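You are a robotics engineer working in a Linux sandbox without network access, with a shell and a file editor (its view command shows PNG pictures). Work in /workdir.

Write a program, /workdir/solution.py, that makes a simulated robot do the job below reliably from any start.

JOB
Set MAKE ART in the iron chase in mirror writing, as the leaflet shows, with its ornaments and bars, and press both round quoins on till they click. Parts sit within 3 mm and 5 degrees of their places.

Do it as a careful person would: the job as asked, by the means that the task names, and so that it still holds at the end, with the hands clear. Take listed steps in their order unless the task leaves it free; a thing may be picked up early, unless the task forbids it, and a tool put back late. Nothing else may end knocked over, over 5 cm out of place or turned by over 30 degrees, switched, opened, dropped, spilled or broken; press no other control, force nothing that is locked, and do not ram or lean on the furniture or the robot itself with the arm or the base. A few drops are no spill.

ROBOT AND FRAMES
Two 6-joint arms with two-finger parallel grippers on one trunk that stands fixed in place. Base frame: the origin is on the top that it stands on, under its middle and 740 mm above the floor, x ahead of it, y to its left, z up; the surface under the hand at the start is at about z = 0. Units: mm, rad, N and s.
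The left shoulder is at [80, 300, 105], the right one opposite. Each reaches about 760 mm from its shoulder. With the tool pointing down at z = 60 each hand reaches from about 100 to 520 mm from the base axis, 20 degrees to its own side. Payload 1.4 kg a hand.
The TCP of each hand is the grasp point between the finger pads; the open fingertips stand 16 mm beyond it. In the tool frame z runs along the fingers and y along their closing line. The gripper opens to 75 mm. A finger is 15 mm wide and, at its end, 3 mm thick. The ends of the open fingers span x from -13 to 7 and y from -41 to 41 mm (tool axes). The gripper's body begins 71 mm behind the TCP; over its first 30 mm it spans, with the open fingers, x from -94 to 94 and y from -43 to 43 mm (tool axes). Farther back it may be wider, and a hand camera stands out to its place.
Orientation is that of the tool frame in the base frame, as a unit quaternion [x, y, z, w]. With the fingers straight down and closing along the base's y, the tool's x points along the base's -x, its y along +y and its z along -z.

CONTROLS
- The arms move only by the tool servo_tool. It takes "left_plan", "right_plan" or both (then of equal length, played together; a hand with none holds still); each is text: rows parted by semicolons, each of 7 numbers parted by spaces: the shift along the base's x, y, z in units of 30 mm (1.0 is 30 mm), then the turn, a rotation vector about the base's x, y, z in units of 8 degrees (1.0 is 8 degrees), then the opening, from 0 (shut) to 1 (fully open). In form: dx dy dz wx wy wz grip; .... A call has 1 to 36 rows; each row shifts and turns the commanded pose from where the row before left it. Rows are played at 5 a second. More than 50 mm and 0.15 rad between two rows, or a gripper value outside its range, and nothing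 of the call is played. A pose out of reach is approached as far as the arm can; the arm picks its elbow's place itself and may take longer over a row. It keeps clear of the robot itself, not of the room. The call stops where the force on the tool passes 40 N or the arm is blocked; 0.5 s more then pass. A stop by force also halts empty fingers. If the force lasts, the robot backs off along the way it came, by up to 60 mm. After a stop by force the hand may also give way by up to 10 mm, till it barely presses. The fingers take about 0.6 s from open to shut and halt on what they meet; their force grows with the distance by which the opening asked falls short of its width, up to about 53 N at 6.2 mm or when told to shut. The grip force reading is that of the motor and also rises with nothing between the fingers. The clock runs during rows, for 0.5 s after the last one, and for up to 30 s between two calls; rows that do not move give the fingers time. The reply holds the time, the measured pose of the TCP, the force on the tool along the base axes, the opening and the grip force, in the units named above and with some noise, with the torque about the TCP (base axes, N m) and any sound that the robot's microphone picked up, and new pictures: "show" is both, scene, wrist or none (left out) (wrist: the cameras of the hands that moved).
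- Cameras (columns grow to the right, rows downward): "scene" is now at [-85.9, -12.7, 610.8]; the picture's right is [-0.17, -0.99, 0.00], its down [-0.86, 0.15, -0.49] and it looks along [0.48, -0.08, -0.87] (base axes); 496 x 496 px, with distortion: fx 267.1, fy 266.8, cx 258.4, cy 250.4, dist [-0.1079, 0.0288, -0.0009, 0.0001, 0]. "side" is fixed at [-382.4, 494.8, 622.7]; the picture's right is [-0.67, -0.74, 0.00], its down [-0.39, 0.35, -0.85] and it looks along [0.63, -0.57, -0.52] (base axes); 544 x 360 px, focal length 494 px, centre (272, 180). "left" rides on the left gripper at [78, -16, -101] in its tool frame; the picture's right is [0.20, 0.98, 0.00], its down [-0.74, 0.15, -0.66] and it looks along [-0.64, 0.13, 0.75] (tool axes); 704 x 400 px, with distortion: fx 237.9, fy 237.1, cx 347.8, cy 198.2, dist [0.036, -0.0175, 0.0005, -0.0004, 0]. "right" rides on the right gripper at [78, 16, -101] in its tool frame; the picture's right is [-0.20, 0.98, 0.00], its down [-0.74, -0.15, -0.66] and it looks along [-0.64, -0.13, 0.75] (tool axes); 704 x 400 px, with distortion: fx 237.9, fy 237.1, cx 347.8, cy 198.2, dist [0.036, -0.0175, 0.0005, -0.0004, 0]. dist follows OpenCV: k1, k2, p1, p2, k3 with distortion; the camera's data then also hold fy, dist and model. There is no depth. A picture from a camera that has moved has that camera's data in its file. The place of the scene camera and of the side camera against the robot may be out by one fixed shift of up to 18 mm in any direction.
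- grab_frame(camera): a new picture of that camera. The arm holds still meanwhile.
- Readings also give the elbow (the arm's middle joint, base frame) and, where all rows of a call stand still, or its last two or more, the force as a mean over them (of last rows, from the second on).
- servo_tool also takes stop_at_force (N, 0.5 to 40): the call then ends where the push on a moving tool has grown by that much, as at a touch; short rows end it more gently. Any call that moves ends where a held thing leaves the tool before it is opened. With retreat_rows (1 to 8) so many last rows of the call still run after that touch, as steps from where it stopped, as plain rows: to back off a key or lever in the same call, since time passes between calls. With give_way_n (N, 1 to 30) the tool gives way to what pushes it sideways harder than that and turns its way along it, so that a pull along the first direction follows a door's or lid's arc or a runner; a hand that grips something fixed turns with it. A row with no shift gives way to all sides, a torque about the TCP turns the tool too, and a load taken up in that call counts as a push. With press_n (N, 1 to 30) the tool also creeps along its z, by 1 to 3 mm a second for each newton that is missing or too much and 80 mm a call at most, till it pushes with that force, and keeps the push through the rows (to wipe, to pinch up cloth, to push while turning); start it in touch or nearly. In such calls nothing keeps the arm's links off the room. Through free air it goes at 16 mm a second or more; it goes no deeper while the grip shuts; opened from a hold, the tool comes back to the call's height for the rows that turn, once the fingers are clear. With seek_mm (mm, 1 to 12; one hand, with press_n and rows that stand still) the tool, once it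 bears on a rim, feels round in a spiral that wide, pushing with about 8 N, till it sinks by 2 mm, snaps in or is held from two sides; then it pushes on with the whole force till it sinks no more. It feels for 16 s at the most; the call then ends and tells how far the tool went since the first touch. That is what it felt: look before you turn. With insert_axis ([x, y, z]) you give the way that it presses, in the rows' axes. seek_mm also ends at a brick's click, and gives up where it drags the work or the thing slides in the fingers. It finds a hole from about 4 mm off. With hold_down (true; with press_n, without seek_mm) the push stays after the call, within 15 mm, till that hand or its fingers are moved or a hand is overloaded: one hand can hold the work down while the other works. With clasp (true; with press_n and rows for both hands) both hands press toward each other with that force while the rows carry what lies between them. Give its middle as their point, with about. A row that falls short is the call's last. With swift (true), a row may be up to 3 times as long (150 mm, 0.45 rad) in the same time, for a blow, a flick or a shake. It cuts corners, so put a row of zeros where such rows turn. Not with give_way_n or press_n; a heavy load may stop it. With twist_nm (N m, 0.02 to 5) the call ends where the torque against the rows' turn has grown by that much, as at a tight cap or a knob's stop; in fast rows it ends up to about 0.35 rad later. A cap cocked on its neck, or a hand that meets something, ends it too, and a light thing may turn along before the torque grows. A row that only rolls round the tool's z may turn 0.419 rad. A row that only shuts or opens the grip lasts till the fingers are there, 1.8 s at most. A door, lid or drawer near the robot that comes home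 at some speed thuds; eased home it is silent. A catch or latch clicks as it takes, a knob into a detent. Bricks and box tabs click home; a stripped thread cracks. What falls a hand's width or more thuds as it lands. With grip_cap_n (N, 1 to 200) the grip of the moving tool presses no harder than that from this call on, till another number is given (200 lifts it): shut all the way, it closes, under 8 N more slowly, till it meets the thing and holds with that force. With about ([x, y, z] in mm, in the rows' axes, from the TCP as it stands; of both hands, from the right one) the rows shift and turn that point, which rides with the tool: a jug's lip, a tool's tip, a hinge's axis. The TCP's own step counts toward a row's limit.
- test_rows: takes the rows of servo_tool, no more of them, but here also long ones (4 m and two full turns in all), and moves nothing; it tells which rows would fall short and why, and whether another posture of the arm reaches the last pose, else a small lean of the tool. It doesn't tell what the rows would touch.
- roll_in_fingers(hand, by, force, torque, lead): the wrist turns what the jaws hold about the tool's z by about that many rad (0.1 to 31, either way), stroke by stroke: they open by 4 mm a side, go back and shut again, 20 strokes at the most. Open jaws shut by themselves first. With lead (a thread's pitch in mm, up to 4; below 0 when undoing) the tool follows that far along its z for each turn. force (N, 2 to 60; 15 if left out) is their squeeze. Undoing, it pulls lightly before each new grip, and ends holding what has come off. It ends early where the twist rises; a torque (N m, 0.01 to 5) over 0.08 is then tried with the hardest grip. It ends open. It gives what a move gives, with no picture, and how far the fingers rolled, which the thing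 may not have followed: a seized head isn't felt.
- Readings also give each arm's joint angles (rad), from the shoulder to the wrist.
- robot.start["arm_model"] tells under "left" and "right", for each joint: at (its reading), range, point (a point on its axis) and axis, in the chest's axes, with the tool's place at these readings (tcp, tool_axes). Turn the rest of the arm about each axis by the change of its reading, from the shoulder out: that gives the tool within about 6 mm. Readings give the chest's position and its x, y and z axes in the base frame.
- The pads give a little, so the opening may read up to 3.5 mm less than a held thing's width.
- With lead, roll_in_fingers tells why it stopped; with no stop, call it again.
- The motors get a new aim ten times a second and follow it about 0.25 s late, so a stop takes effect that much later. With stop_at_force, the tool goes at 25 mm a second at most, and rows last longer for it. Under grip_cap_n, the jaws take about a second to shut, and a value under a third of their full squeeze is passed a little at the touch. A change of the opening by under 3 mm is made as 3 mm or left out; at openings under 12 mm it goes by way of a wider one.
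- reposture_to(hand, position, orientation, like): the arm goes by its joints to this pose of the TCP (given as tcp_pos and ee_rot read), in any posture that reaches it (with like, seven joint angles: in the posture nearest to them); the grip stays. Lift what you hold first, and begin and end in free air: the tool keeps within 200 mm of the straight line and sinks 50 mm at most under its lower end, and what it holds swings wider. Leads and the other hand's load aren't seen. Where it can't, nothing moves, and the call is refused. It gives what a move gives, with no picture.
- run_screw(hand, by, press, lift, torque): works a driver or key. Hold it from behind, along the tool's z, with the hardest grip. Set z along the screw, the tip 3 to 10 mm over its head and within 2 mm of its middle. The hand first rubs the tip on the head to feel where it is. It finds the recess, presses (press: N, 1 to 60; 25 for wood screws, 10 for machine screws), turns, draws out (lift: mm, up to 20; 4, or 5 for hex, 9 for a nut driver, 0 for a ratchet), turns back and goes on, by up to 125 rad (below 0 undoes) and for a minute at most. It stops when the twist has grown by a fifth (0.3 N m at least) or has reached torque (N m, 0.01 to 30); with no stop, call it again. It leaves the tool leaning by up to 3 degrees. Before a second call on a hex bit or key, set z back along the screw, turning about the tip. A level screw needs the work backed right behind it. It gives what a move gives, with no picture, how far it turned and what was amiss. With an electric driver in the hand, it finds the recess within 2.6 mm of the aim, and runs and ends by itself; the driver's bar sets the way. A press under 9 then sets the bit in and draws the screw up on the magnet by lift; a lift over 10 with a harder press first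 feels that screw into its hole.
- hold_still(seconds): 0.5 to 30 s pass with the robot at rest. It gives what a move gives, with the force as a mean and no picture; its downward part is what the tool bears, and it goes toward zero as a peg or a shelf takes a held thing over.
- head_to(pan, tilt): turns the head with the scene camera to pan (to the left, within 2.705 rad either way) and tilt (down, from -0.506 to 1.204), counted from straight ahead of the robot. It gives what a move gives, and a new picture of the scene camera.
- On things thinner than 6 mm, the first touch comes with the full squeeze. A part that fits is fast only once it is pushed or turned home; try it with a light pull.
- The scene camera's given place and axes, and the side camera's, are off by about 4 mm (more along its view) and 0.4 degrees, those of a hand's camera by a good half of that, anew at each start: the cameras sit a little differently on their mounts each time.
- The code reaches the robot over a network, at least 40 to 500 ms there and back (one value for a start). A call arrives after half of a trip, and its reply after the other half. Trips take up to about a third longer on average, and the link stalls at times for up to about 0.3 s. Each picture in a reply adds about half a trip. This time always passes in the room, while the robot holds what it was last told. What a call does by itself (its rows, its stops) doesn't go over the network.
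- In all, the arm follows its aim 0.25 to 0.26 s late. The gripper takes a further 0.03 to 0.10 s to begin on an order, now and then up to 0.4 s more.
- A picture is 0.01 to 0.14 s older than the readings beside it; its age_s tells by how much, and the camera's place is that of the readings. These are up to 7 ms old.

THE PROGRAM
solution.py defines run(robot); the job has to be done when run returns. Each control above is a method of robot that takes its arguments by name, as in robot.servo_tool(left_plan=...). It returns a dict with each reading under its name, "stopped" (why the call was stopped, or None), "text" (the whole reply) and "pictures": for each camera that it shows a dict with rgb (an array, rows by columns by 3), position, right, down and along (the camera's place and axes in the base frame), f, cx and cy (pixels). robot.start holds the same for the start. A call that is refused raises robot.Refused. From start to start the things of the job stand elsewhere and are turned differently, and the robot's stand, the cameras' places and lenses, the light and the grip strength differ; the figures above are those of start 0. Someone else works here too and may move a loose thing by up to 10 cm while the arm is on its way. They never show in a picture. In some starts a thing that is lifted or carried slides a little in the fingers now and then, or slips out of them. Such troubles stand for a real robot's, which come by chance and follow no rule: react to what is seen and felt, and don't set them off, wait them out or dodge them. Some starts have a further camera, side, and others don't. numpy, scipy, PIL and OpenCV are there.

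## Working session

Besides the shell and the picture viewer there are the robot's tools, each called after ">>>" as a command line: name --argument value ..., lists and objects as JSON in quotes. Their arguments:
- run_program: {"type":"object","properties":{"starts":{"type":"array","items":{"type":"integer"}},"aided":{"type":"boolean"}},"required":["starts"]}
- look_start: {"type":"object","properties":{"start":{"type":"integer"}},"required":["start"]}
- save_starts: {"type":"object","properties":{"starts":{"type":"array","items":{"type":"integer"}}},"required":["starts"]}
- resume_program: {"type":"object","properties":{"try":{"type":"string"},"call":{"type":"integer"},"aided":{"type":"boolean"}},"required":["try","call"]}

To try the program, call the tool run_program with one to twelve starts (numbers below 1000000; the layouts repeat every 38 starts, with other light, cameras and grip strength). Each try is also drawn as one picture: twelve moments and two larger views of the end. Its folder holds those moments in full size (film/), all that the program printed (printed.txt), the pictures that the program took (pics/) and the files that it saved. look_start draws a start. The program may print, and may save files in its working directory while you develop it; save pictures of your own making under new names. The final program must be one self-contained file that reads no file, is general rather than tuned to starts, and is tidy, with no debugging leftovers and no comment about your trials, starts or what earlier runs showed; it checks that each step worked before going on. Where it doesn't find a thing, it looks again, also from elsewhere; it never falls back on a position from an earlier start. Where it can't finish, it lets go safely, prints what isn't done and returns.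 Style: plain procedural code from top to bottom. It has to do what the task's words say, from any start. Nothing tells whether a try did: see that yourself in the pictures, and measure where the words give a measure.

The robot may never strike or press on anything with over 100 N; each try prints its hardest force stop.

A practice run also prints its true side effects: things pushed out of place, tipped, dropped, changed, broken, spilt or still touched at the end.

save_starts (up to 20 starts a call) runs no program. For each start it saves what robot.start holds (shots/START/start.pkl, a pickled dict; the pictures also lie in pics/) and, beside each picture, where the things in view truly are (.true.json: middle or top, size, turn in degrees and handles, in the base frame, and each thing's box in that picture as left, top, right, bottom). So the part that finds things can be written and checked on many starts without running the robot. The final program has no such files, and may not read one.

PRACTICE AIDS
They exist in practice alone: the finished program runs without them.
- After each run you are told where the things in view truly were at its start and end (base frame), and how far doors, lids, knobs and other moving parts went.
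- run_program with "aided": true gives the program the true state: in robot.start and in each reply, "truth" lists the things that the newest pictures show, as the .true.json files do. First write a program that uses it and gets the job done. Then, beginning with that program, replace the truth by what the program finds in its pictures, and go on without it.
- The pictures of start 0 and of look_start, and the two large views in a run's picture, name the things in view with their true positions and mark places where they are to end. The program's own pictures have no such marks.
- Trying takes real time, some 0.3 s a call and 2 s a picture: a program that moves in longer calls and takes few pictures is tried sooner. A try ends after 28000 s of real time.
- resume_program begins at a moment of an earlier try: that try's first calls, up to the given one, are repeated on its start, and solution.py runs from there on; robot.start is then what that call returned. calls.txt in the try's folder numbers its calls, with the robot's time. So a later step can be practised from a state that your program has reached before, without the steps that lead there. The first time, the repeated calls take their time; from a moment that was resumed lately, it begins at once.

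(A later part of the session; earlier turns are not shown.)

```bash
cd /workdir && ls && wc -l src/*.py && cat src/10_head.py src/20_geom.py src/30_edges.py
```

```text
__pycache__
allt.pkl
build.sh
dev
fing.pkl
leaflets.pkl
parts.pkl
parts2.pkl
pics
rect.py
runs
shots
solution.py
src
start0
stats.py
t.sh
v
views.pkl
views2.pkl
   78 src/10_head.py
  124 src/20_geom.py
  205 src/30_edges.py
   97 src/40_room.py
  310 src/50_move.py
  163 src/60_look.py
  276 src/70_find.py
  197 src/80_plan.py
  194 src/85_work.py
   92 src/87_quoin.py
  164 src/90_run.py
 1900 total
"""Sets the printing form MAKE ART in the iron chase and locks it with the two quoins.

Units are mm, rad and N. Poses are 4 x 4 matrices. The frame of the chase and of each part has its
origin in the middle of its underside, x along the lines of type and y up the letters.
"""
import re
from types import SimpleNamespace as Record

import cv2
import numpy as np
from scipy.ndimage import gaussian_filter1d, maximum_filter1d
from scipy.spatial.transform import Rotation

# ---------------------------------------------------------------- the form, as the leaflet shows it

OUTER, INNER, WALL_TOP, FLOOR = (102.5, 83.8), (88.5, 69.8), 13., 5.
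PINS, PIN_TOP = ((-75.5, 14.2), (20.5, -56.8)), 15.
BLOCK_TOP, GLYPH_TOP, QUOIN_FOOT = 21., 23.2, 11.1
SIZE = {'M': (40, 42, BLOCK_TOP), 'A': (34, 42, BLOCK_TOP), 'K': (33, 42, BLOCK_TOP), 'E': (28, 42, BLOCK_TOP),
        'R': (32, 42, BLOCK_TOP), 'T': (30, 42, BLOCK_TOP), 'diamond': (20, 42, BLOCK_TOP),
        'tree': (20, 42, BLOCK_TOP), 'long bar': (136, 14, 14), 'side bar': (110, 14, 14), 'quoin': (26, 26, 19)}
HALF_TURN_ALIKE = ('diamond', 'long bar', 'side bar')
LENGTHWISE = {'long bar': 0, 'side bar': 1}   # the chase's axis along which a bar lies
GLYPHS = {
    'M': [[(-18, 18.6), (-18, -18.4), (-11.1, -18.4), (-10.7, 6.7), (-3.4, -12.8), (3.4, -12.8), (10.7, 6.7),
           (11.1, -18.4), (18, -18.4), (18, 18.6), (7.3, 18.6), (0, -2.5), (-7.3, 18.6)]],
    'A': [[(-3.8, 18.5), (-14.9, -18.3), (-7.3, -18.3), (-5.1, -11), (5.1, -11), (7.3, -18.3), (14.9, -18.3),
           (3.8, 18.5)], [(0, 5.4), (3, -4.4), (-3, -4.4)]],
    'K': [[(14.3, 18.4), (7.3, 18.4), (7.2, .8), (-5.4, 18.4), (-13.6, 18.4), (-3.5, 3.7), (-14.2, -18.3),
           (-6, -18.3), (1.8, -2.9), (7.3, -4.2), (7.3, -18.3), (14.3, -18.3)]],
    'E': [[(11.9, 18.3), (-11.9, 18.3), (-11.9, 11.5), (4.9, 11.5), (4.9, 3.2), (-8.2, 3.2), (-8.2, -3.2),
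           (4.9, -3.2), (4.9, -11.5), (-11.9, -11.5), (-11.9, -18.3), (11.9, -18.3)]],
    'R': [[(13.8, 18.5), (-1.7, 18.5), (-7.9, 16.9), (-12, 12.8), (-13.7, 7.6), (-12.1, 1.9), (-6.3, -3.3),
           (-14, -18.5), (-5.8, -18.5), (1.7, -3.7), (6.7, -3.8), (6.7, -18.5), (13.8, -18.5)],
          [(-6.2, 10), (-2.2, 12), (6.7, 11.9), (6.7, 2.8), (-3.3, 2.9), (-6.3, 5.8)]],
    'T': [[(-12.9, 18.4), (-12.9, 11.2), (-3.6, 11.2), (-3.6, -18.5), (3.6, -18.5), (3.6, 11.2), (12.9, 11.2),
           (12.9, 18.4)]],
    'diamond': [[(0, 15), (-8, 0), (0, -15), (8, 0)]],
    'tree': [[(0, 18.8), (-5.6, 2), (-2.6, 1.4), (-7.8, -11.4), (-2, -11.7), (-1.9, -19), (1.9, -19), (2, -11.7),
              (7.8, -11.4), (2.6, 1.4), (5.6, 2)]]}
# Kind, x, y and turn of each place in the chase, in the leaflet's order.
PLACES = (('M', 68.5, 48.8, 0), ('A', 31.5, 48.8, 0), ('K', -2, 48.8, 0), ('E', -32.5, 48.8, 0),
          ('long bar', 20.5, 20.8, 0),
          ('diamond', 78.5, -7.2, 0), ('A', 51.5, -7.2, 0), ('R', 18.5, -7.2, 0), ('T', -12.5, -7.2, 0),
          ('tree', -37.5, -7.2, 0),
          ('long bar', 20.5, -35.2, 0), ('side bar', -54.5, 14.8, np.pi / 2),
          ('quoin', *PINS[0], 0), ('quoin', *PINS[1], 0))

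# ---------------------------------------------------------------- the robot

HANDS = ('left', 'right')
BASE = {'left': np.array([60., 300., 105.]), 'right': np.array([60., -300., 105.])}
JOINT_AT = np.array([[0, 0, 0], [20, 0, 0], [20, 0, 264], [265, 0, 324], [265, 0, 250], [265, 0, 250]], float)
JOINT_AXIS = np.array([[0, 0, 1], [0, 1, 0], [0, 1, 0], [0, 1, 0], [1, 0, 0], [0, 0, 1]], float)
JOINT_LOW = np.array([-2.55, -1.50, -1.17, -3.05, -1.48, -2.05])
JOINT_HIGH = np.array([2.55, 2.0, 1.45, -0.04, 1.48, 2.05])
# How far a joint's command has to lead it, backward and forward, and how much more for each mm of reach.
FRICTION = np.array([[-.0045, -.002, -.009, -.008, -.006, -.0065], [.0045, .006, .008, .005, .006, .0065]])
PER_REACH = np.array([[0, -3.6e-5, 0, 0, 0, 0], [0, 1.1e-5, 1.4e-5, 0, 0, 0]])
BACKLASH = np.array([.003, .0015, 0, 0, 0, 0])         # how far a link trails its motor
STIFFNESS = np.array([80, 80, 80, 10, 10, 10]) * 1e3   # N mm for each rad that a joint is held off its command
SHOULDER, WRIST = [1], [3, 4, 5]
TIP = np.array([0., 0., 18.])
DOWN = np.diag([-1., 1., -1.])
# Outline of a finger as its camera sees it: tool x, distance from its gripping face, tool z.
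FINGER = np.array([[-47.2, 2.1, -33], [-10.7, -.1, 8], [-1.8, .2, 16], [5.2, 1.4, 16], [6.3, 2.5, 16],
                   [6.5, 7.5, -12.5], [6.7, 21.4, -46]])
MOUNT = {'left': ((-.599, -.4884, 1.3038), (78, -16, -101)), 'right': ((-.5152, -.6325, 1.6896), (78, 16, -101))}


class GiveUp(Exception):
    """The job can't be carried on."""


class Setback(Exception):
    """A step didn't work; it can be tried anew after a fresh look."""


# ---------------------------------------------------------------- geometry

def rot(vector):
    return cv2.Rodrigues(np.asarray(vector, float))[0]


def turn_of(R):
    return Rotation.from_matrix(R).as_rotvec()


def frame(R=np.eye(3), p=(0, 0, 0)):
    T = np.eye(4)
    T[:3, :3], T[:3, 3] = R, p
    return T


def shift(x, y, z):
    return frame(p=(x, y, z))


def flat(x, y, yaw, z=0.):
    return frame(rot([0, 0, yaw]), (x, y, z))


def inv(T):
    return frame(T[:3, :3].T, -T[:3, :3].T @ T[:3, 3])


def apply(T, points):
    return np.asarray(points, float) @ T[:3, :3].T + T[:3, 3]


def nudged(T, twist):
    return T @ frame(rot(twist[3:]), twist[:3])


def twist_between(A, B):
    D = inv(A) @ B
    return np.r_[D[:3, 3], turn_of(D[:3, :3])]


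def yaw_of(T):
    return np.arctan2(T[1, 0] - T[0, 1], T[0, 0] + T[1, 1])


def levelled(T, z=0.):
    return flat(T[0, 3], T[1, 3], yaw_of(T), z)


def wrap(angle, period=2 * np.pi):
    return (angle + period / 2) % period - period / 2


def tool(p, yaw, lean=0., side=0.):
    """A tool pose with the fingers down; lean swings them away from the camera, side along their closing line."""
    return frame(rot([0, 0, yaw]) @ rot([0, -lean, 0]) @ rot([side, 0, 0]) @ DOWN, p)


def chain(hand, q):
    """The tool pose at joint angles q, with a point on each joint's axis and that axis."""
    G, points, axes = frame(p=BASE[hand]), [], []
    for at, axis, angle in zip(JOINT_AT, JOINT_AXIS, q):
        points.append(apply(G, at))
        axes.append(G[:3, :3] @ axis)
        R = rot(axis * angle)
        G = G @ frame(R, at - R @ at)
    return G @ frame(DOWN, (221, 0, 83.7)), np.array(points), np.array(axes)


def fk(hand, q):
    return chain(hand, q)[0]


def ik(hand, T):
    """Joint angles for one tool pose or a stack of them."""
    wrist = T[..., :3, :3] @ np.array([-44, 0, -166.3]) + T[..., :3, 3] - BASE[hand]
    yaw = np.arctan2(wrist[..., 1], wrist[..., 0])
    R, c, s = T[..., :3, :3] @ DOWN, np.cos(yaw)[..., None], np.sin(yaw)[..., None]
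    ahead, across = c * R[..., 0, :] + s * R[..., 1, :], c * R[..., 1, :] - s * R[..., 0, :]
    side = -np.arcsin(np.clip(across[..., 2], -1, 1))
    pitch = np.arctan2(ahead[..., 2], R[..., 2, 2])
    roll = np.arctan2(across[..., 0], across[..., 1])
    r = np.hypot(wrist[..., 0], wrist[..., 1]) - 20 + 74 * np.sin(pitch)
    z = wrist[..., 2] + 74 * np.cos(pitch)
    upper, fore = 264., np.hypot(245, 60)
    bend = np.arccos(np.clip((r * r + z * z - upper ** 2 - fore ** 2) / (2 * upper * fore), -1, 1))
    shoulder = np.arctan2(r, z) - np.arctan2(fore * np.sin(bend), upper + fore * np.cos(bend))
    elbow = bend - np.arctan2(245, 60)
    return np.stack([yaw, shoulder, elbow, pitch - shoulder - elbow, side, roll], -1)


def joint_room(q):
    return np.minimum(q - JOINT_LOW, JOINT_HIGH - q).min(-1)


def box(pose, low, high):
    return inv(pose), np.array(low, float), np.array(high, float)


def part_box(kind, pose):
    x, y, z = SIZE[kind]
    return box(pose, (-x / 2, -y / 2, 0), (x / 2, y / 2, z))


def chase_boxes(pose):
    (ox, oy), (ix, iy) = OUTER, INNER
    return [box(pose, (-ox, iy, 0), (ox, oy, WALL_TOP)), box(pose, (-ox, -oy, 0), (ox, -iy, WALL_TOP)),
            box(pose, (ix, -oy, 0), (ox, oy, WALL_TOP)), box(pose, (-ox, -oy, 0), (-ix, oy, WALL_TOP)),
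            box(pose, (-ox, -oy, 0), (ox, oy, FLOOR))]


def hidden(eye, points, boxes):
    """Which points have one of the boxes between them and the eye."""
    out = np.zeros(len(points), bool)
    for into, low, high in boxes:
        start = apply(into, eye)
        way = apply(into, points) - start
        way[np.abs(way) < 1e-9] = 1e-9
        a, b = (low + .15 - start) / way, (high - .15 - start) / way
        enter, leave = np.minimum(a, b).max(1), np.maximum(a, b).min(1)
        out |= (enter < leave) & (enter < .999) & (leave > 0)
    return out


# ---------------------------------------------------------------- fitting a thing's edges to a picture

def view_of(picture):
    U, _, Vt = np.linalg.svd(np.array([picture['right'], picture['down'], picture['along']]).T)
    K = np.array([[picture['f'], 0, picture['cx']], [0, picture.get('fy', picture['f']), picture['cy']], [0, 0, 1]])
    rgb = picture['rgb'].astype(np.float32)
    return Record(pose=frame(U @ Vt, picture['position']), K=K, rgb=rgb, free=np.ones(rgb.shape[:2], np.uint8),
                  dist=np.array(picture.get('dist', np.zeros(5)), float))


def pixels(view, points):
    """Pixel places of points given in the camera's frame."""
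    depth = np.maximum(points[..., 2], 1e-3)
    x, y = points[..., 0] / depth, points[..., 1] / depth
    k1, k2, p1, p2, k3 = view.dist
    r = np.minimum(x * x + y * y, 3.6)
    u, v = x * k + 2 * p1 * x * y + p2 * (r + 2 * x * x), y * k + 2 * p2 * x * y + p1 * (r + 2 * y * y)
    return np.clip(np.stack([view.K[0, 0] * u + view.K[0, 2], view.K[1, 1] * v + view.K[1, 2]], -1), -9999, 9999)


def sample(image, uv, how=cv2.INTER_LINEAR):
    uv = uv.astype(np.float32)
    return cv2.remap(image, uv[..., 0], uv[..., 1], how, borderValue=0)


def line(a, b, step, trim=1.5):
    """Rows of point and direction along an edge."""
    a, b = np.array(a, float), np.array(b, float)
    length = np.linalg.norm(b - a)
    count = max(1, int(round((length - 2 * trim) / step)))
    places = trim + (length - 2 * trim) * (np.arange(count) + .5) / count
    return np.c_[a + places[:, None] * (b - a) / length, np.tile((b - a) / length, (count, 1))]


def corners(x, y, z):
    return [(x, y, z), (-x, y, z), (-x, -y, z), (x, -y, z)]


def outline(points, step):
    return np.vstack([line(a, b, step) for a, b in zip(points, points[1:] + points[:1])
                      if np.linalg.norm(np.subtract(a, b)) > 3.5])


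def circle(x, y, z, radius, count):
    a = np.arange(count) * 2 * np.pi / count
    return np.c_[x + radius * np.cos(a), y + radius * np.sin(a), 0 * a + z, -np.sin(a), np.cos(a), 0 * a]


def glyph_mask(kind):
    """The glyph on a grid of 0.2 mm that spans 60 mm."""
    return cv2.fillPoly(np.zeros((301, 301), np.uint8),
                        [np.rint((np.array(p) + 30) * 5).astype(np.int32) for p in GLYPHS[kind]], 1)


def edges_of(kind, eye):
    """The edges of a thing that an eye sees, both in the thing's frame."""
    if kind == 'chase':
        edges = np.vstack([outline(corners(*OUTER, WALL_TOP), 3), outline(corners(*OUTER, 0), 12),
                           outline(corners(*INNER, WALL_TOP), 3)])
        return edges[~hidden(eye, edges[:, :3], chase_boxes(np.eye(4)))]
    x, y, z = np.array(SIZE[kind]) * (.5, .5, 1)
    if kind == 'quoin':
        toward, spread = np.arctan2(eye[1], eye[0]), np.arccos(min(1., x / np.hypot(*eye[:2])))
        top, foot = circle(0, 0, z, x - .3, 48), circle(0, 0, 0, QUOIN_FOOT, 32)
        flanks = [line((x * np.cos(a), x * np.sin(a), 8), (x * np.cos(a), x * np.sin(a), z), 1.5)
                  for a in (toward - spread, toward + spread)]
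        return np.vstack([top, foot[foot[:, :2] @ eye[:2] > QUOIN_FOOT * (x + .35 * eye[2])]] + flanks)
    step = 2 if kind in GLYPHS else 2.5
    top, foot = corners(x, y, z), corners(x, y, 0)
    edges = np.vstack([outline(top, step), outline(foot, step)] + [line(a, b, step) for a, b in zip(top, foot)])
    edges = edges[~hidden(eye, edges[:, :3], [part_box(kind, np.eye(4))])]
    if kind not in GLYPHS:
        return edges
    glyph = np.vstack([outline([(*p, GLYPH_TOP) for p in shape], step) for shape in GLYPHS[kind]])
    glyph[(eye[0] - glyph[:, 0]) * glyph[:, 4] > (eye[1] - glyph[:, 1]) * glyph[:, 3], 2] = z
    outward = np.r_[np.full(len(edges), -1.2), np.full(len(glyph), 1.2)][:, None]
    edges, mask = np.vstack([edges, glyph]), glyph_mask(kind)
    beside = edges[:, :2] + outward * np.c_[edges[:, 4], -edges[:, 3]]
    covered = np.zeros(len(edges), bool)
    for height in np.linspace(z, GLYPH_TOP, 3):
        on_ray = beside + (eye[:2] - beside) * np.maximum(height - edges[:, 2:3], 0) / (eye[2] - edges[:, 2:3])
        cell = np.clip(np.rint((on_ray + 30) * 5).astype(int), 0, 300)
        covered |= (mask[cell[:, 1], cell[:, 0]] > 0) & (edges[:, 2] > z - .1)
    return edges[~covered]


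def finger_edges(opening):
    edges = []
    for side in (-1, 1):
        p = FINGER * (1, side, 1) + (0, side * opening / 2, 0)
        edges += [line(p[0], p[1], 1, 2), line(p[1], p[2], 1, .8), line(p[3], p[4], 1, .8),
                  line(p[4], p[5], 1.5, 2), line(p[5], p[6], 1.5, 2)]
    return np.vstack(edges)


def mask_gripper(view, mount, opening):
    """Marks the gripper's own pixels as not free."""
    hulls = [np.array([(x, y, z) for x, z in ((11, -58), (-60, -58), (11, -150), (-60, -150)) for y in (-45, 45)])]
    for side in (-1, 1):
        tip = np.vstack([FINGER[1:6], [(6.5, 0, -12.5), (-29, 0, -12.5), (-29, 5, -12.5)]])
        root = np.array([(6.5, 0, -12.5), (6.5, 7.5, -12.5), (-29, 0, -12.5), (8, 26, -52), (8, 26, -75),
                         (8, 0, -75), (-70, 0, -58), (-60, 26, -75)])
        hulls += [p * (1, side, 1) + (0, side * opening / 2, 0) for p in (tip, root)]
    for hull in hulls:
        uv = np.rint(pixels(view, apply(inv(mount), hull))).astype(np.int32)
        cv2.fillConvexPoly(view.free, cv2.convexHull(uv), 0)
    view.free = cv2.erode(view.free, np.ones((5, 5), np.uint8))


def probe_edges(view, pose, edges, reach):
    """For each edge point: how a twist of the pose moves it across its edge, and the contrast along that way."""
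    points = edges[:, :3]
    uv = pixels(view, apply(pose, points))
    tangent = pixels(view, apply(pose, points + edges[:, 3:])) - uv
    tangent /= np.linalg.norm(tangent, axis=1, keepdims=True) + 1e-9
    normal = tangent[:, ::-1] * (1, -1)
    steps = np.diag([1e-2] * 3 + [1e-4] * 3)
    slopes = np.stack([((pixels(view, apply(nudged(pose, s), points)) - uv) * normal).sum(1) / s.sum()
                       for s in steps], 1)
    across = np.arange(-reach - 3, reach + 3.01, .5)
    grid = uv[:, None] + across[None, :, None] * normal[:, None]
    colours = np.mean([sample(view.rgb, grid + s * tangent[:, None], cv2.INTER_CUBIC)
                       for s in (-1.5, -.5, .5, 1.5)], 0)
    inside = ((grid > 4) & (grid < np.array(view.free.shape[::-1]) - 5)).all(2)
    free = (sample(view.free, grid, cv2.INTER_NEAREST) > 0) & inside & (apply(pose, points)[:, 2:] > 20)
    change = 2 * np.linalg.norm(gaussian_filter1d(colours, 1.6, axis=1, order=1), axis=2)
    contrast = free * change / (np.linalg.norm(gaussian_filter1d(colours, 3, axis=1), axis=2) + 40)
    return slopes, across[6:-6], contrast[:, 6:-6], free[:, 6:-6]


def fit_edges(view, guess, doubt, visible):
    """Fits a pose in the camera's frame. doubt is the covariance of the guess; visible(pose) gives the edges."""
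    scales = np.linalg.cholesky(doubt + 1e-12 * np.eye(6))
    u, random = np.zeros(6), np.random.default_rng(0)
    failed = Record(pose=guess, twist=np.zeros(6), doubt=doubt, share=0., count=0, expected=0)
    for spread in (1, .4, .15):
        pose = nudged(guess, scales @ u)
        edges = visible(pose)
        if len(edges) < 8:
            return failed
        slopes, _, _, free = probe_edges(view, pose, edges, 4)
        if free.any(1).sum() < 8:
            return failed
        reach = 3 * spread * np.percentile(np.linalg.norm(slopes @ scales, axis=1)[free.any(1)], 80)
        if reach < 2:
            break
        reach = int(np.clip(reach, 4, 70))
        slopes, across, contrast, free = probe_edges(view, pose, edges, reach)
        used = free.any(1)
        A, contrast, free = slopes[used] @ scales, contrast[used], free[used]
        peaks = np.clip((contrast * (contrast >= maximum_filter1d(contrast, 5, axis=1)) - .008) / .04, 0, 1)
        mean, cov = np.zeros(6), np.eye(6) * spread ** 2
        for _ in range(9):
            tries = np.vstack([mean, random.multivariate_normal(mean, cov, 2000)])
            blur = max(2., .4 * np.sqrt(np.median(((A @ cov) * A).sum(1))))
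            reward = np.where(free, np.minimum(gaussian_filter1d(peaks, blur, axis=1) * blur * 2.507, 1), .3)
            cell = np.clip(np.rint((tries @ A.T + reach) * 2).astype(int), 0, len(across) - 1)
            score = reward[np.arange(len(A)), cell].sum(1) - .5 * ((tries + u) ** 2).sum(1)
            best = tries[np.argsort(-score)[:50]]
            mean, cov = best[:16].mean(0), 1.3 * np.cov(best.T) + 1e-8 * np.eye(6)
        u = u + mean
    for reach, noise in ((4, 1.5), (3, 1.), (2, .6), (2, .4)):
        pose = nudged(guess, scales @ u)
        edges = visible(pose)
        if len(edges) < 8:
            return failed
        slopes, across, contrast, free = probe_edges(view, pose, edges, reach)
        A, middle = slopes @ scales, contrast[:, 1:-1]
        is_peak = (middle > contrast[:, :-2]) & (middle >= contrast[:, 2:]) & free[:, :-2] & free[:, 2:]
        merit = is_peak * np.minimum(middle, .08) * np.exp(-(across[1:-1] / reach) ** 2)
        k, i = merit.argmax(1) + 1, np.arange(len(A))
        before, peak, after = contrast[i, k - 1], contrast[i, k], contrast[i, k + 1]
        found = across[k] + np.clip(.25 * (before - after) / np.minimum(before - 2 * peak + after, -1e-9), -1, 1)
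        trust, step = np.clip((peak - .008) / .04, 0, 1) * (merit.max(1) > 0), np.zeros(6)
        for _ in range(5):
            weight = trust / (1 + ((found - A @ step) / noise) ** 2) ** 2
            information = (A.T * weight) @ A + np.eye(6)
            step = np.linalg.solve(information, (A.T * weight) @ found - u)
        u = u + step
    count = int(((np.abs(found - A @ step) < 1) & (trust > .1)).sum())
    expected = free[:, len(across) // 2].sum()
    return Record(pose=nudged(guess, scales @ u), twist=scales @ u, count=count, expected=expected,
                  doubt=scales @ np.linalg.inv(information) @ scales.T, share=count / max(1, expected))


def fit_thing(view, kind, guess, doubt, covers=()):
    """Fits a thing's pose in the base frame; covers are boxes in the frame of the guess that may hide it."""
    to_camera = inv(view.pose) @ guess

    def visible(pose):
        edges = edges_of(kind, inv(pose)[:3, 3])
        if kind == 'chase':
            return edges[~hidden(inv(pose)[:3, 3], edges[:, :3], covers)]
        return edges[~hidden(inv(to_camera)[:3, 3], apply(inv(to_camera) @ pose, edges[:, :3]), covers)]

    fit = fit_edges(view, to_camera, doubt, visible)
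    fit.pose = view.pose @ fit.pose
    return fit


def spread_of(*sigmas):
    return np.diag(np.square(sigmas))
```

```bash
cd /workdir && cat src/60_look.py src/70_find.py
```

```text
# ---------------------------------------------------------------- looking, and learning the arms' errors from it
# job.belief holds the offsets of both arms' joints, the error of the scene camera's pose, and x, y and turn of
# the chase; job.doubt is its covariance. Each look at the chase improves both.

SCENE, CHASE = slice(12, 18), slice(18, 21)
FIRST_DOUBT = np.r_[[.04, .015, .015, .04, .04, .04] * 2, [8, 8, 8, .006, .006, .006], [15, 15, .08]]
SLOP = spread_of(.6, .6, .6, .004, .004, .003)


def camera_pose(view, belief):
    if view.arm is None:
        return frame(rot(belief[SCENE][3:]) @ view.told[:3, :3], view.told[:3, 3] + belief[SCENE][:3])
    return fk(view.arm.hand, view.joints + belief[view.arm.slots]) @ view.arm.mount


def look(job, arm):
    reply = send(job, arm, [], still=1, show='wrist')
    view = view_of(reply['pictures'][arm.hand])
    view.arm, view.joints = arm, arm.q + arm.play
    view.pose = camera_pose(view, job.belief)
    mask_gripper(view, arm.mount, arm.opening + (0 if arm.load is None else 2))
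    trace('look', job, arm, view, reply)  #D
    return view


def scene_view(job, reply):
    view = view_of(reply['pictures']['scene'])
    view.arm, view.told = None, view.pose
    view.pose = camera_pose(view, job.belief)
    trace('look', job, None, view, reply)  #D
    return view


def find_mount(job, arm):
    """Measures where the hand's camera sits, from the fingers in its picture."""
    for opening in (75, 55, 65):
        set_opening(job, arm, opening)
        view = view_of(job.robot.grab_frame(camera=arm.hand)['pictures'][arm.hand])
        edges = finger_edges(arm.opening)
        fit = fit_edges(view, inv(arm.mount), spread_of(2.5, 2, 2.5, .002, .002, .002), lambda pose: edges)
        if fit.share > .7:
            arm.mount = inv(fit.pose)
            return
    raise GiveUp('the %s camera does not show its fingers' % arm.hand)


def belief_slopes(job, view, pose_for):
    """How the pose of a thing, as this camera sees it, changes with the belief."""
    seen = inv(camera_pose(view, job.belief)) @ pose_for(job.belief)
    steps = np.diag(FIRST_DOUBT * 1e-3)
    return np.stack([twist_between(seen, inv(camera_pose(view, job.belief + s)) @ pose_for(job.belief + s)) / s.sum()
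                     for s in steps], 1)


def covers_for(job, view, pose, without=None):
    """The parts that may hide a thing at that pose, as boxes in its frame."""
    covers = []
    for part in job.parts:
        if part is not without and (not part.held or view.arm is not None and part is view.arm.load):
            at = view.pose @ inv(view.arm.mount) @ part.in_hand if part.held else pose_of(job, part)
            if np.linalg.norm(at[:2, 3] - pose[:2, 3]) < 200:
                into, low, high = part_box(part.kind, inv(pose) @ at)
                covers.append((into, low - (.3, .3, 0), high + (.3, .3, 1.5)))
    return covers


def see_chase(job, view):
    """Measures the chase in a picture and learns from it. Tells whether it was there."""
    slopes = belief_slopes(job, view, lambda belief: flat(*belief[CHASE]))
    doubt = slopes @ job.doubt @ slopes.T + SLOP
    guess = flat(*job.belief[CHASE])
    fit = fit_thing(view, 'chase', guess, doubt, covers_for(job, view, job.chase))
    trace('fit', job, view, 'chase', fit, doubt)  #D
    if fit.share < (.55 if view.arm is None else .7) or fit.count < 35:
        return False
    gain = job.doubt @ slopes.T @ np.linalg.inv(doubt)
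    job.belief = job.belief + gain @ fit.twist
    job.doubt = job.doubt - gain @ (doubt - fit.doubt) @ gain.T
    seen = inv(view.pose) @ fit.pose
    view.pose = camera_pose(view, job.belief)
    job.chase = view.pose @ seen
    return True


def chase_may_have_moved(job, by):
    job.doubt[CHASE, CHASE] += spread_of(by, by, by / 120)


def keep_chase(job, view):
    """Measures the chase in a picture that has to show it."""
    if not see_chase(job, view):
        chase_may_have_moved(job, 6.)
        if not see_chase(job, view):
            job.chase_lost = True
            raise Setback('lost sight of the chase')


def see_loose(job, view, part, within):
    """Measures a part that lies on the table. Tells whether it was there."""
    slopes = belief_slopes(job, view, lambda belief: part.pose)
    doubt = slopes @ job.doubt @ slopes.T + spread_of(within, within, 1.2, .006, .006, within / 30)
    covers = covers_for(job, view, part.pose, part) + chase_boxes(inv(part.pose) @ job.chase)
    fit = fit_thing(view, part.kind, part.pose, doubt, covers)
    trace('fit', job, view, part.kind, fit, doubt)  #D
    if fit.share < .55 or fit.count < 20:
        return False
    part.pose = fit.pose
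    return True


def see_seated(job, view, part, within):
    """Measures a part that lies in the chase, which was measured in the same picture. Tells whether it was there,
    or gives None if too little of it could show."""
    guess = job.chase @ part.seat
    covers = covers_for(job, view, guess, part) + chase_boxes(inv(part.seat))[:4]
    doubt = spread_of(within, within, 1.5 if part.kind == 'quoin' else .25, .003, .003, within / max(SIZE[part.kind]) * 1.2)
    fit = fit_thing(view, part.kind, guess, doubt, covers)
    trace('fit', job, view, part.kind, fit, doubt)  #D
    if fit.share < .5 or fit.count < 15:
        return None if fit.expected < 30 else False
    part.seat = levelled(inv(job.chase) @ fit.pose, FLOOR)
    return True


def see_held(job, view, part):
    """Measures how a part sits between the fingers."""
    hand = view.pose @ inv(view.arm.mount)
    to_part = np.kron(np.eye(2), part.in_hand[:3, :3].T)
    for doubt in (spread_of(1.5, .4, 1.5, .01, .03, .01), spread_of(5, .4, 5, .01, .15, .01)):
        fit = fit_thing(view, part.kind, hand @ part.in_hand, to_part @ doubt @ to_part.T)
        trace('fit', job, view, part.kind, fit, doubt)  #D
        if fit.share > .55 and fit.count >= 15:
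            part.in_hand = inv(hand) @ fit.pose
            return True
    return False


def look_pose(job, arm, point, height=130., turn=0., ahead=.36):
    """A pose from which the hand's camera sees a point well, or None. turn is counted from straight outward;
    ahead is the angle from the way of the fingers at which the camera has the point."""
    outward = np.arctan2(*(point[:2] - BASE[arm.hand][:2])[::-1])
    options = sorted((2.5 * abs(angle - ahead) + 2 * abs(lean) + abs(other) + abs(up) / 60, angle, lean, other, up)
                     for angle in (ahead, .18, .55) for lean in (0, .2, .4, .6, -.25, -.5) for up in (0, 50, -35, 100)
                     for other in (0, -.5, .5, -1, 1, -1.5, 1.5))
    poses = []
    for _, angle, lean, other, up in options:
        pose = tool((0, 0, max(height + up, 60)), 0, lean)
        eye = apply(pose, MOUNT[arm.hand][1])
        poses.append(flat(*point[:2], outward + turn + other) @ shift(-eye[0] - eye[2] * np.tan(lean + angle), 0, 0) @ pose)
    balls, boxes = hand_balls(arm.hand, 75), obstacles(job, arm, point) + job.tins
    for pose, fits in zip(poses, reachable(job, arm, poses, .06)):
        if fits and clearance([pose], balls, boxes) > 15:
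            return pose
    return None


def look_at(job, arm, point, **how):
    """Takes the hand to where it sees a point, and looks. Gives None if it can't get there."""
    rise(job, arm)
    pose = look_pose(job, arm, point, **how)
    return look(job, arm) if pose is not None and travel(job, arm, pose) else None


# ---------------------------------------------------------------- finding the chase, the leaflet and the parts

GROUND = np.stack(np.meshgrid(np.arange(-200., 801, 10), np.arange(-850., 851, 10), 0., indexing='ij'), -1)[:, :, 0]
LEAFLET = frame(rot([np.radians(58), 0, 0]))   # the sheet's plane, from the middle of its lower edge
TOUCH = np.ones((3, 3), np.uint8)


def sort_colours(view):
    """Sorts a picture's pixels by their colour against the table's, the bluest of its large bright areas."""
    logs = np.log(cv2.GaussianBlur(view.rgb, (0, 0), .8) + 10)
    some = logs[::4, ::4][view.free[::4, ::4] > 0]
    some = some[some[:, 1] > np.percentile(some[:, 1], 90) - .6]
    order = np.argsort(some[:, 2] - some[:, 0])
    logs -= np.median(some[order[int(.82 * len(order)):int(.96 * len(order))]], 0)
    light, warm, red = logs[..., 0], logs[..., 0] - logs[..., 2], logs[..., 0] - logs[..., 1]
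    colours = {'table': (abs(warm) < .11) & (abs(red) < .1) & (light > -.8),
               'iron': (abs(warm - .23) < .12) & (abs(red - .13) < .07) & (light > -.8) & (light < .1),
               'paper': (abs(warm - .25) < .17) & ((red > .11) | (view.rgb[..., 0] > 240)) & (light > .05),
               'block': (warm > .5) & (red > .35 * warm) & (red < .51 * warm),
               'long bar': (warm > .65) & (red > .52 * warm) & (red < .68 * warm),
               'side bar': warm < -.35,
               'quoin': (warm > .8) & (red > .15 * warm) & (red < .34 * warm),
               'diamond': (warm > .7) & (red > .68 * warm),
               'tree': red < .3 * warm - .2,
               'relief': np.exp(light - np.maximum(0, red - .35)),
               'seen': np.ones_like(light)}
    view.colours = {name: (mask * view.free).astype(np.float32) for name, mask in colours.items()}


def colour_at(view, points, *names):
    """How much of these colours the view shows at points of the base frame, given as rows and columns."""
    if not hasattr(view, 'colours'):
        sort_colours(view)
    uv = pixels(view, apply(inv(view.pose), points))
    return [sample(view.colours[name], uv) for name in names]


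def search_flat(score, low, high):
    """The x, y and turn within a range that score best. score takes a stack of poses."""
    random = np.random.default_rng(1)
    tries, spread = random.uniform(low, high, (12000, 3)), np.array([20, 20, .12])
    for _ in range(8):
        poses = np.tile(np.eye(4), (len(tries), 1, 1))
        poses[:, :3, :3], poses[:, :2, 3] = Rotation.from_euler('z', tries[:, 2:]).as_matrix(), tries[:, :2]
        scores = np.concatenate([score(some) for some in np.array_split(poses, len(poses) // 1000)])
        best = tries[np.argsort(-scores)[:25]]
        tries, spread = np.vstack([best, np.repeat(best, 40, 0) + random.normal(size=(1000, 3)) * spread]), .65 * spread
    return best[0], scores.max()


def shown_share(views, poses, points, name):
    """For each pose, the share of its points that the views show in a colour."""
    placed = np.einsum('pij,nj->pni', poses[:, :3, :3], points) + poses[:, None, :3, 3]
    return np.mean([colour_at(view, placed, name)[0].mean(1) for view in views], 0)


def find_chase(job, views):
    """Finds the chase in the scene camera's pictures, up to a half turn. Tells whether it did."""
    rim = outline(corners(OUTER[0] - 7, OUTER[1] - 7, WALL_TOP), 20)[:, :3]
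    around = outline(corners(OUTER[0] + 14, OUTER[1] + 14, 4), 22)[:, :3]
    middle = outline(corners(45, 35, FLOOR), 40)[:, :3]
    place, score = search_flat(
        lambda poses: shown_share(views, poses, rim, 'iron') + shown_share(views, poses, around, 'table')
        - shown_share(views, poses, np.vstack([rim, middle]), 'table'), (50, -500, 0), (600, 500, np.pi))
    trace('say', job, 'chase found', place, score)  #D
    place[2] = job.belief[CHASE][2] + wrap(place[2] - job.belief[CHASE][2], np.pi)
    job.belief[CHASE], job.chase = place, flat(*place)
    job.doubt[CHASE], job.doubt[:, CHASE] = 0, 0
    job.doubt[CHASE, CHASE] = np.diag(FIRST_DOUBT[CHASE] ** 2)
    return score > .9 and any([see_chase(job, view) for view in views])


def pin_signs(view, chase):
    """How much more the view shows pins where this pose of the chase has them than where a half turn has."""
    signs = []
    for pose in (chase, chase @ flat(0, 0, np.pi)):
        for (x, y), along in zip(PINS, ((0, 1, 0), (1, 0, 0))):
            points = np.array([[(x, y, z) + step * np.array(along) for z in (6, 9, 12, 15, 17)]
                               for step in np.arange(-14, 15, 2)])
            shade, seen = colour_at(view, apply(pose, points), 'relief', 'seen')
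            shade = np.log(shade + .05)
            bump = np.abs(shade[4:-4] - (shade[:-8] + shade[8:]) / 2).mean(1)
            signs.append(bump[1:-1].max() if seen.min() > .99 else np.nan)
    return np.nansum(np.subtract(signs[:2], signs[2:]))


def find_leaflet(job, views):
    """Finds the leaflet, and notes it, the wall behind it and the strip with the tins as things in the way."""
    def sheet(x, y, step):
        return apply(LEAFLET, outline(corners(x, y, 0), step)[:, :3] + (0, 156, 0))

    edge, within, around = sheet(205, 151, 30), sheet(120, 70, 40), sheet(218, 164, 30)
    before = line((-200, -14, 0), (200, -14, 0), 25)[:, :3]
    place, score = search_flat(
        lambda poses: shown_share(views, poses, np.vstack([edge, within]), 'paper')
        - shown_share(views, poses, around, 'paper') - shown_share(views, poses, edge, 'table')
        + .4 * shown_share(views, poses, before, 'table'),
        (200, -600, -2.7), (800, 600, -.45))
    trace('say', job, 'leaflet found', place, score)  #D
    if score < .55:
        return False
    pose = flat(*place)
    job.furniture = [box(pose @ LEAFLET, (-218, -10, -100), (218, 320, 6)), box(pose, (-2000, 205, 0), (2000, 900, 900))]
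    job.tins = [box(pose, (-2000, 50, 0), (2000, 185, 58))]
    return True


def block_templates():
    """Each block's face at each turn, on a grid of 1.5 mm: kinds and turns, the face, and its bare wood."""
    grid = np.stack(np.meshgrid(*[np.arange(-19, 20) * 1.5] * 2, indexing='ij'), -1)
    names, faces, woods = [], [], []
    for kind in GLYPHS:
        glyph = cv2.GaussianBlur(glyph_mask(kind).astype(np.float32), (0, 0), 6)
        for yaw in np.arange(48) * np.pi / 24:
            local = grid @ rot([0, 0, yaw])[:2, :2]
            names.append((kind, yaw))
            faces.append((np.abs(local) < np.array(SIZE[kind][:2]) / 2 - .3).all(-1).ravel())
            woods.append(1 - sample(glyph, (local + 30) * 5).ravel())
    return names, np.array(faces, np.float32), np.array(woods, np.float32)


TEMPLATES = block_templates()


def read_block(view, near):
    """The kind, pose and merit of the block that fits best about a point of its underside."""
    names, faces, woods = TEMPLATES
    grid = np.stack(np.meshgrid(*[np.arange(-33, 34) * 1.5] * 2, 22., indexing='ij'), -1)[:, :, 0] + near
    relief, table, seen, red, green = [
        np.lib.stride_tricks.sliding_window_view(image, (39, 39)).reshape(29 * 29, -1)
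        for image in colour_at(view, grid, 'relief', 'table', 'seen', 'diamond', 'tree')]
    weights = faces / faces.sum(1, keepdims=True)
    pattern = woods - (weights * woods).sum(1, keepdims=True)
    pattern /= np.sqrt((weights * pattern ** 2).sum(1, keepdims=True))
    spread = np.sqrt(np.maximum(relief ** 2 @ weights.T - (relief @ weights.T) ** 2, .01))
    merit = relief @ (weights * pattern).T / spread - (table + 3 * (1 - seen)) @ weights.T
    for kind, colour in (('diamond', red), ('tree', green)):
        wanted = np.array([name[0] == kind for name in names])
        shown = np.minimum(colour @ weights.T / .08, 1)
        merit -= .3 * np.abs(shown - wanted)
    at, which = np.unravel_index(merit.argmax(), merit.shape)
    x, y = near[:2] + 1.5 * (np.array(divmod(at, 29)) - 14)
    return names[which][0], flat(x, y, names[which][1], near[2]), merit.max()


def sightings(view, level=0.):
    """The kind, rough pose and merit of each part that a hand's camera shows well, lying at that level."""
    grid = np.stack(np.meshgrid(*[np.arange(-110, 111) * 3.] * 2, 0., indexing='ij'), -1)[:, :, 0]
    steep = np.linalg.norm(grid, axis=2) < 1.6 * (view.pose[2, 3] - level)
    grid += (*view.pose[:2, 3], level)
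    wood = cv2.GaussianBlur(colour_at(view, grid + (0, 0, 16), 'block')[0], (0, 0), 4)
    peaks = (wood > .15) & (wood == cv2.dilate(wood, np.ones((9, 9)))) & steep & (cv2.blur(wood, (41, 41)) < .45)
    found = [read_block(view, near) for near in grid[peaks]]
    for kind in ('long bar', 'side bar', 'quoin'):
        mask = (colour_at(view, grid + (0, 0, .65 * SIZE[kind][2]), kind)[0] > .5).astype(np.uint8)
        count, labels = cv2.connectedComponents(cv2.morphologyEx(mask, cv2.MORPH_CLOSE, TOUCH))
        for points in (grid[labels == k] for k in range(1, count) if steep[labels == k].mean() > .5):
            _, sizes, axes = np.linalg.svd(points[:, :2] - points[:, :2].mean(0), full_matrices=False)
            length, width = np.resize(sizes, 2) * np.sqrt(12 / len(points))
            if abs(length - SIZE[kind][0]) < 17 and 8 < width < 36:
                found.append((kind, flat(*points[:, :2].mean(0), np.arctan2(*axes[0, ::-1]), level), .8))
    return sorted((sighting for sighting in found if sighting[2] > .67), key=lambda sighting: -sighting[2])


def new_part(kind, pose):
    """seat is its pose in the chase once it lies there, and place the number of its place in the form."""
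    return Record(kind=kind, pose=pose, seat=None, place=None, held=False, relayed=False, done=False, merit=0.,
                  pushes=[])


def loose_parts(job, kind=None):
    return [part for part in job.parts if part.seat is None and not part.held and kind in (None, part.kind)]


def note_ground(job, view):
    job.bare |= colour_at(view, GROUND, 'table')[0] > .9


def table_top(job):
    """Which points of the ground lie on the table."""
    bare = cv2.morphologyEx(job.bare.astype(np.uint8), cv2.MORPH_OPEN, np.ones((5, 5), np.uint8))
    return cv2.fillConvexPoly(np.zeros_like(bare), cv2.convexHull(cv2.findNonZero(bare)), 1) > 0


def note_parts(job, view, without=None):
    """Adds the loose parts that a hand's camera shows to those that are known."""
    note_ground(job, view)
    for kind, pose, merit in sightings(view):
        twins = [part for part in job.parts
                 if not part.held and np.linalg.norm(pose_of(job, part)[:2, 3] - pose[:2, 3]) < 22]
        if any(part is without or part.seat is not None or part.merit >= merit and part.kind != kind
               for part in twins) or \
                hidden(view.pose[:3, 3], pose[None, :3, 3], job.furniture)[0]:
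            continue
        known, seen = job.parts, new_part(kind, pose)
        job.parts = [other for other in known if not any(other is twin for twin in twins)]
        if see_loose(job, view, seen, 4.):
            part = next((twin for twin in twins if twin.kind == kind), seen)
            turn = min(turns_of(kind), key=lambda turn: abs(yaw_of(inv(part.pose) @ seen.pose @ turn)))
            part.pose, part.merit = seen.pose @ turn, max(merit, part.merit)
            job.parts.append(part)
        else:
            job.parts = known


def scene_views(job, pans):
    return [scene_view(job, job.robot.head_to(pan=float(pan), tilt=1.1)) for pan in pans]


def survey(job, found):
    """Takes pictures with the scene camera, in more and more directions, till found(job, views) holds."""
    pan = job.robot.start['head pan, tilt'][0]
    for pans in ((pan,), (pan + .35, pan - .35), (.7, 0, -.7)):
        views = scene_views(job, pans)
        if found(job, views):
            return views
    raise GiveUp('the scene camera does not show the chase or the leaflet')


def find_chase_again(job):
    for arm in job.arms.values():
        park(job, arm)
    survey(job, find_chase)
    job.chase_lost = False


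def calibrate(job, hand):
    """Looks at the chase from several sides, which shows the offsets of the arm's joints. Gives the good views."""
    sights = []
    for x, y, height, turn in ((0, 0, 150, 0), (0, 0, 90, 1.1), (0, 0, 90, -1.1), (-60, 0, 70, 0), (0, 60, 120, .5),
                               (0, -60, 70, -.5), (40, 0, 130, 0), (-40, 40, 160, -.8), (-40, -40, 160, .8)):
        view = look_at(job, use(job, hand), job.chase[:3, 3] + (x, y, 0), height=height, turn=turn)
        if view is not None and see_chase(job, view):
            sights.append((view, job.chase))
        elif view is not None:
            find_chase_again(job)
        if len(sights) == 5:
            break
    return sights


def lacking(job):
    """The kinds of which fewer parts are known than the form needs."""
    kinds = [place[0] for place in PLACES]
    return [kind for kind in SIZE if sum(part.kind == kind for part in job.parts) < kinds.count(kind)]


def search_table(job):
    """Looks for the parts that are lacking: first where the scene camera shows colour, then where it shows nothing."""
    for arm in job.arms.values():
        park(job, arm)
    job.bare[:] = False
    interest = np.ones(job.bare.shape, np.float32)
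    for view in scene_views(job, (.7, -.7, 0)):
        note_ground(job, view)
        coloured = sum(colour_at(view, GROUND + (0, 0, 12), 'block', 'long bar', 'side bar', 'quoin'))
        behind = hidden(view.pose[:3, 3], GROUND.reshape(-1, 3), job.furniture).reshape(coloured.shape)
        interest = np.maximum(interest, 300 * coloured * ~behind * (cv2.blur(coloured, (11, 11)) < .4))
    nearness = {hand: np.linalg.norm(GROUND[..., :2] - BASE[hand][:2], axis=2) for hand in HANDS}
    interest *= table_top(job) & (np.minimum(*nearness.values()) < 680) & (GROUND[..., 0] > -50)
    for _ in range(40):
        interest[job.bare & (interest <= 1) | (distances(GROUND + (0, 0, 8), obstacles(job)) < 16)] = 0
        dense = cv2.GaussianBlur(interest, (0, 0), 3.5)
        if not lacking(job) or dense.max() < .12:
            return
        cell = np.unravel_index(np.argmax(dense * (1 + 3 * (nearness[job.hand] < 420))), dense.shape)
        point = GROUND[cell]
        for hand in sorted(HANDS, key=lambda hand: nearness[hand][cell] - 60 * (hand == job.hand)):
            if look_pose(job, job.arms[hand], point) is not None:
                view = look_at(job, use(job, hand), point)
                if view is not None:
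                    note_parts(job, view)
                    break
        interest[np.linalg.norm(GROUND - point, axis=2) < 50] = 0
```

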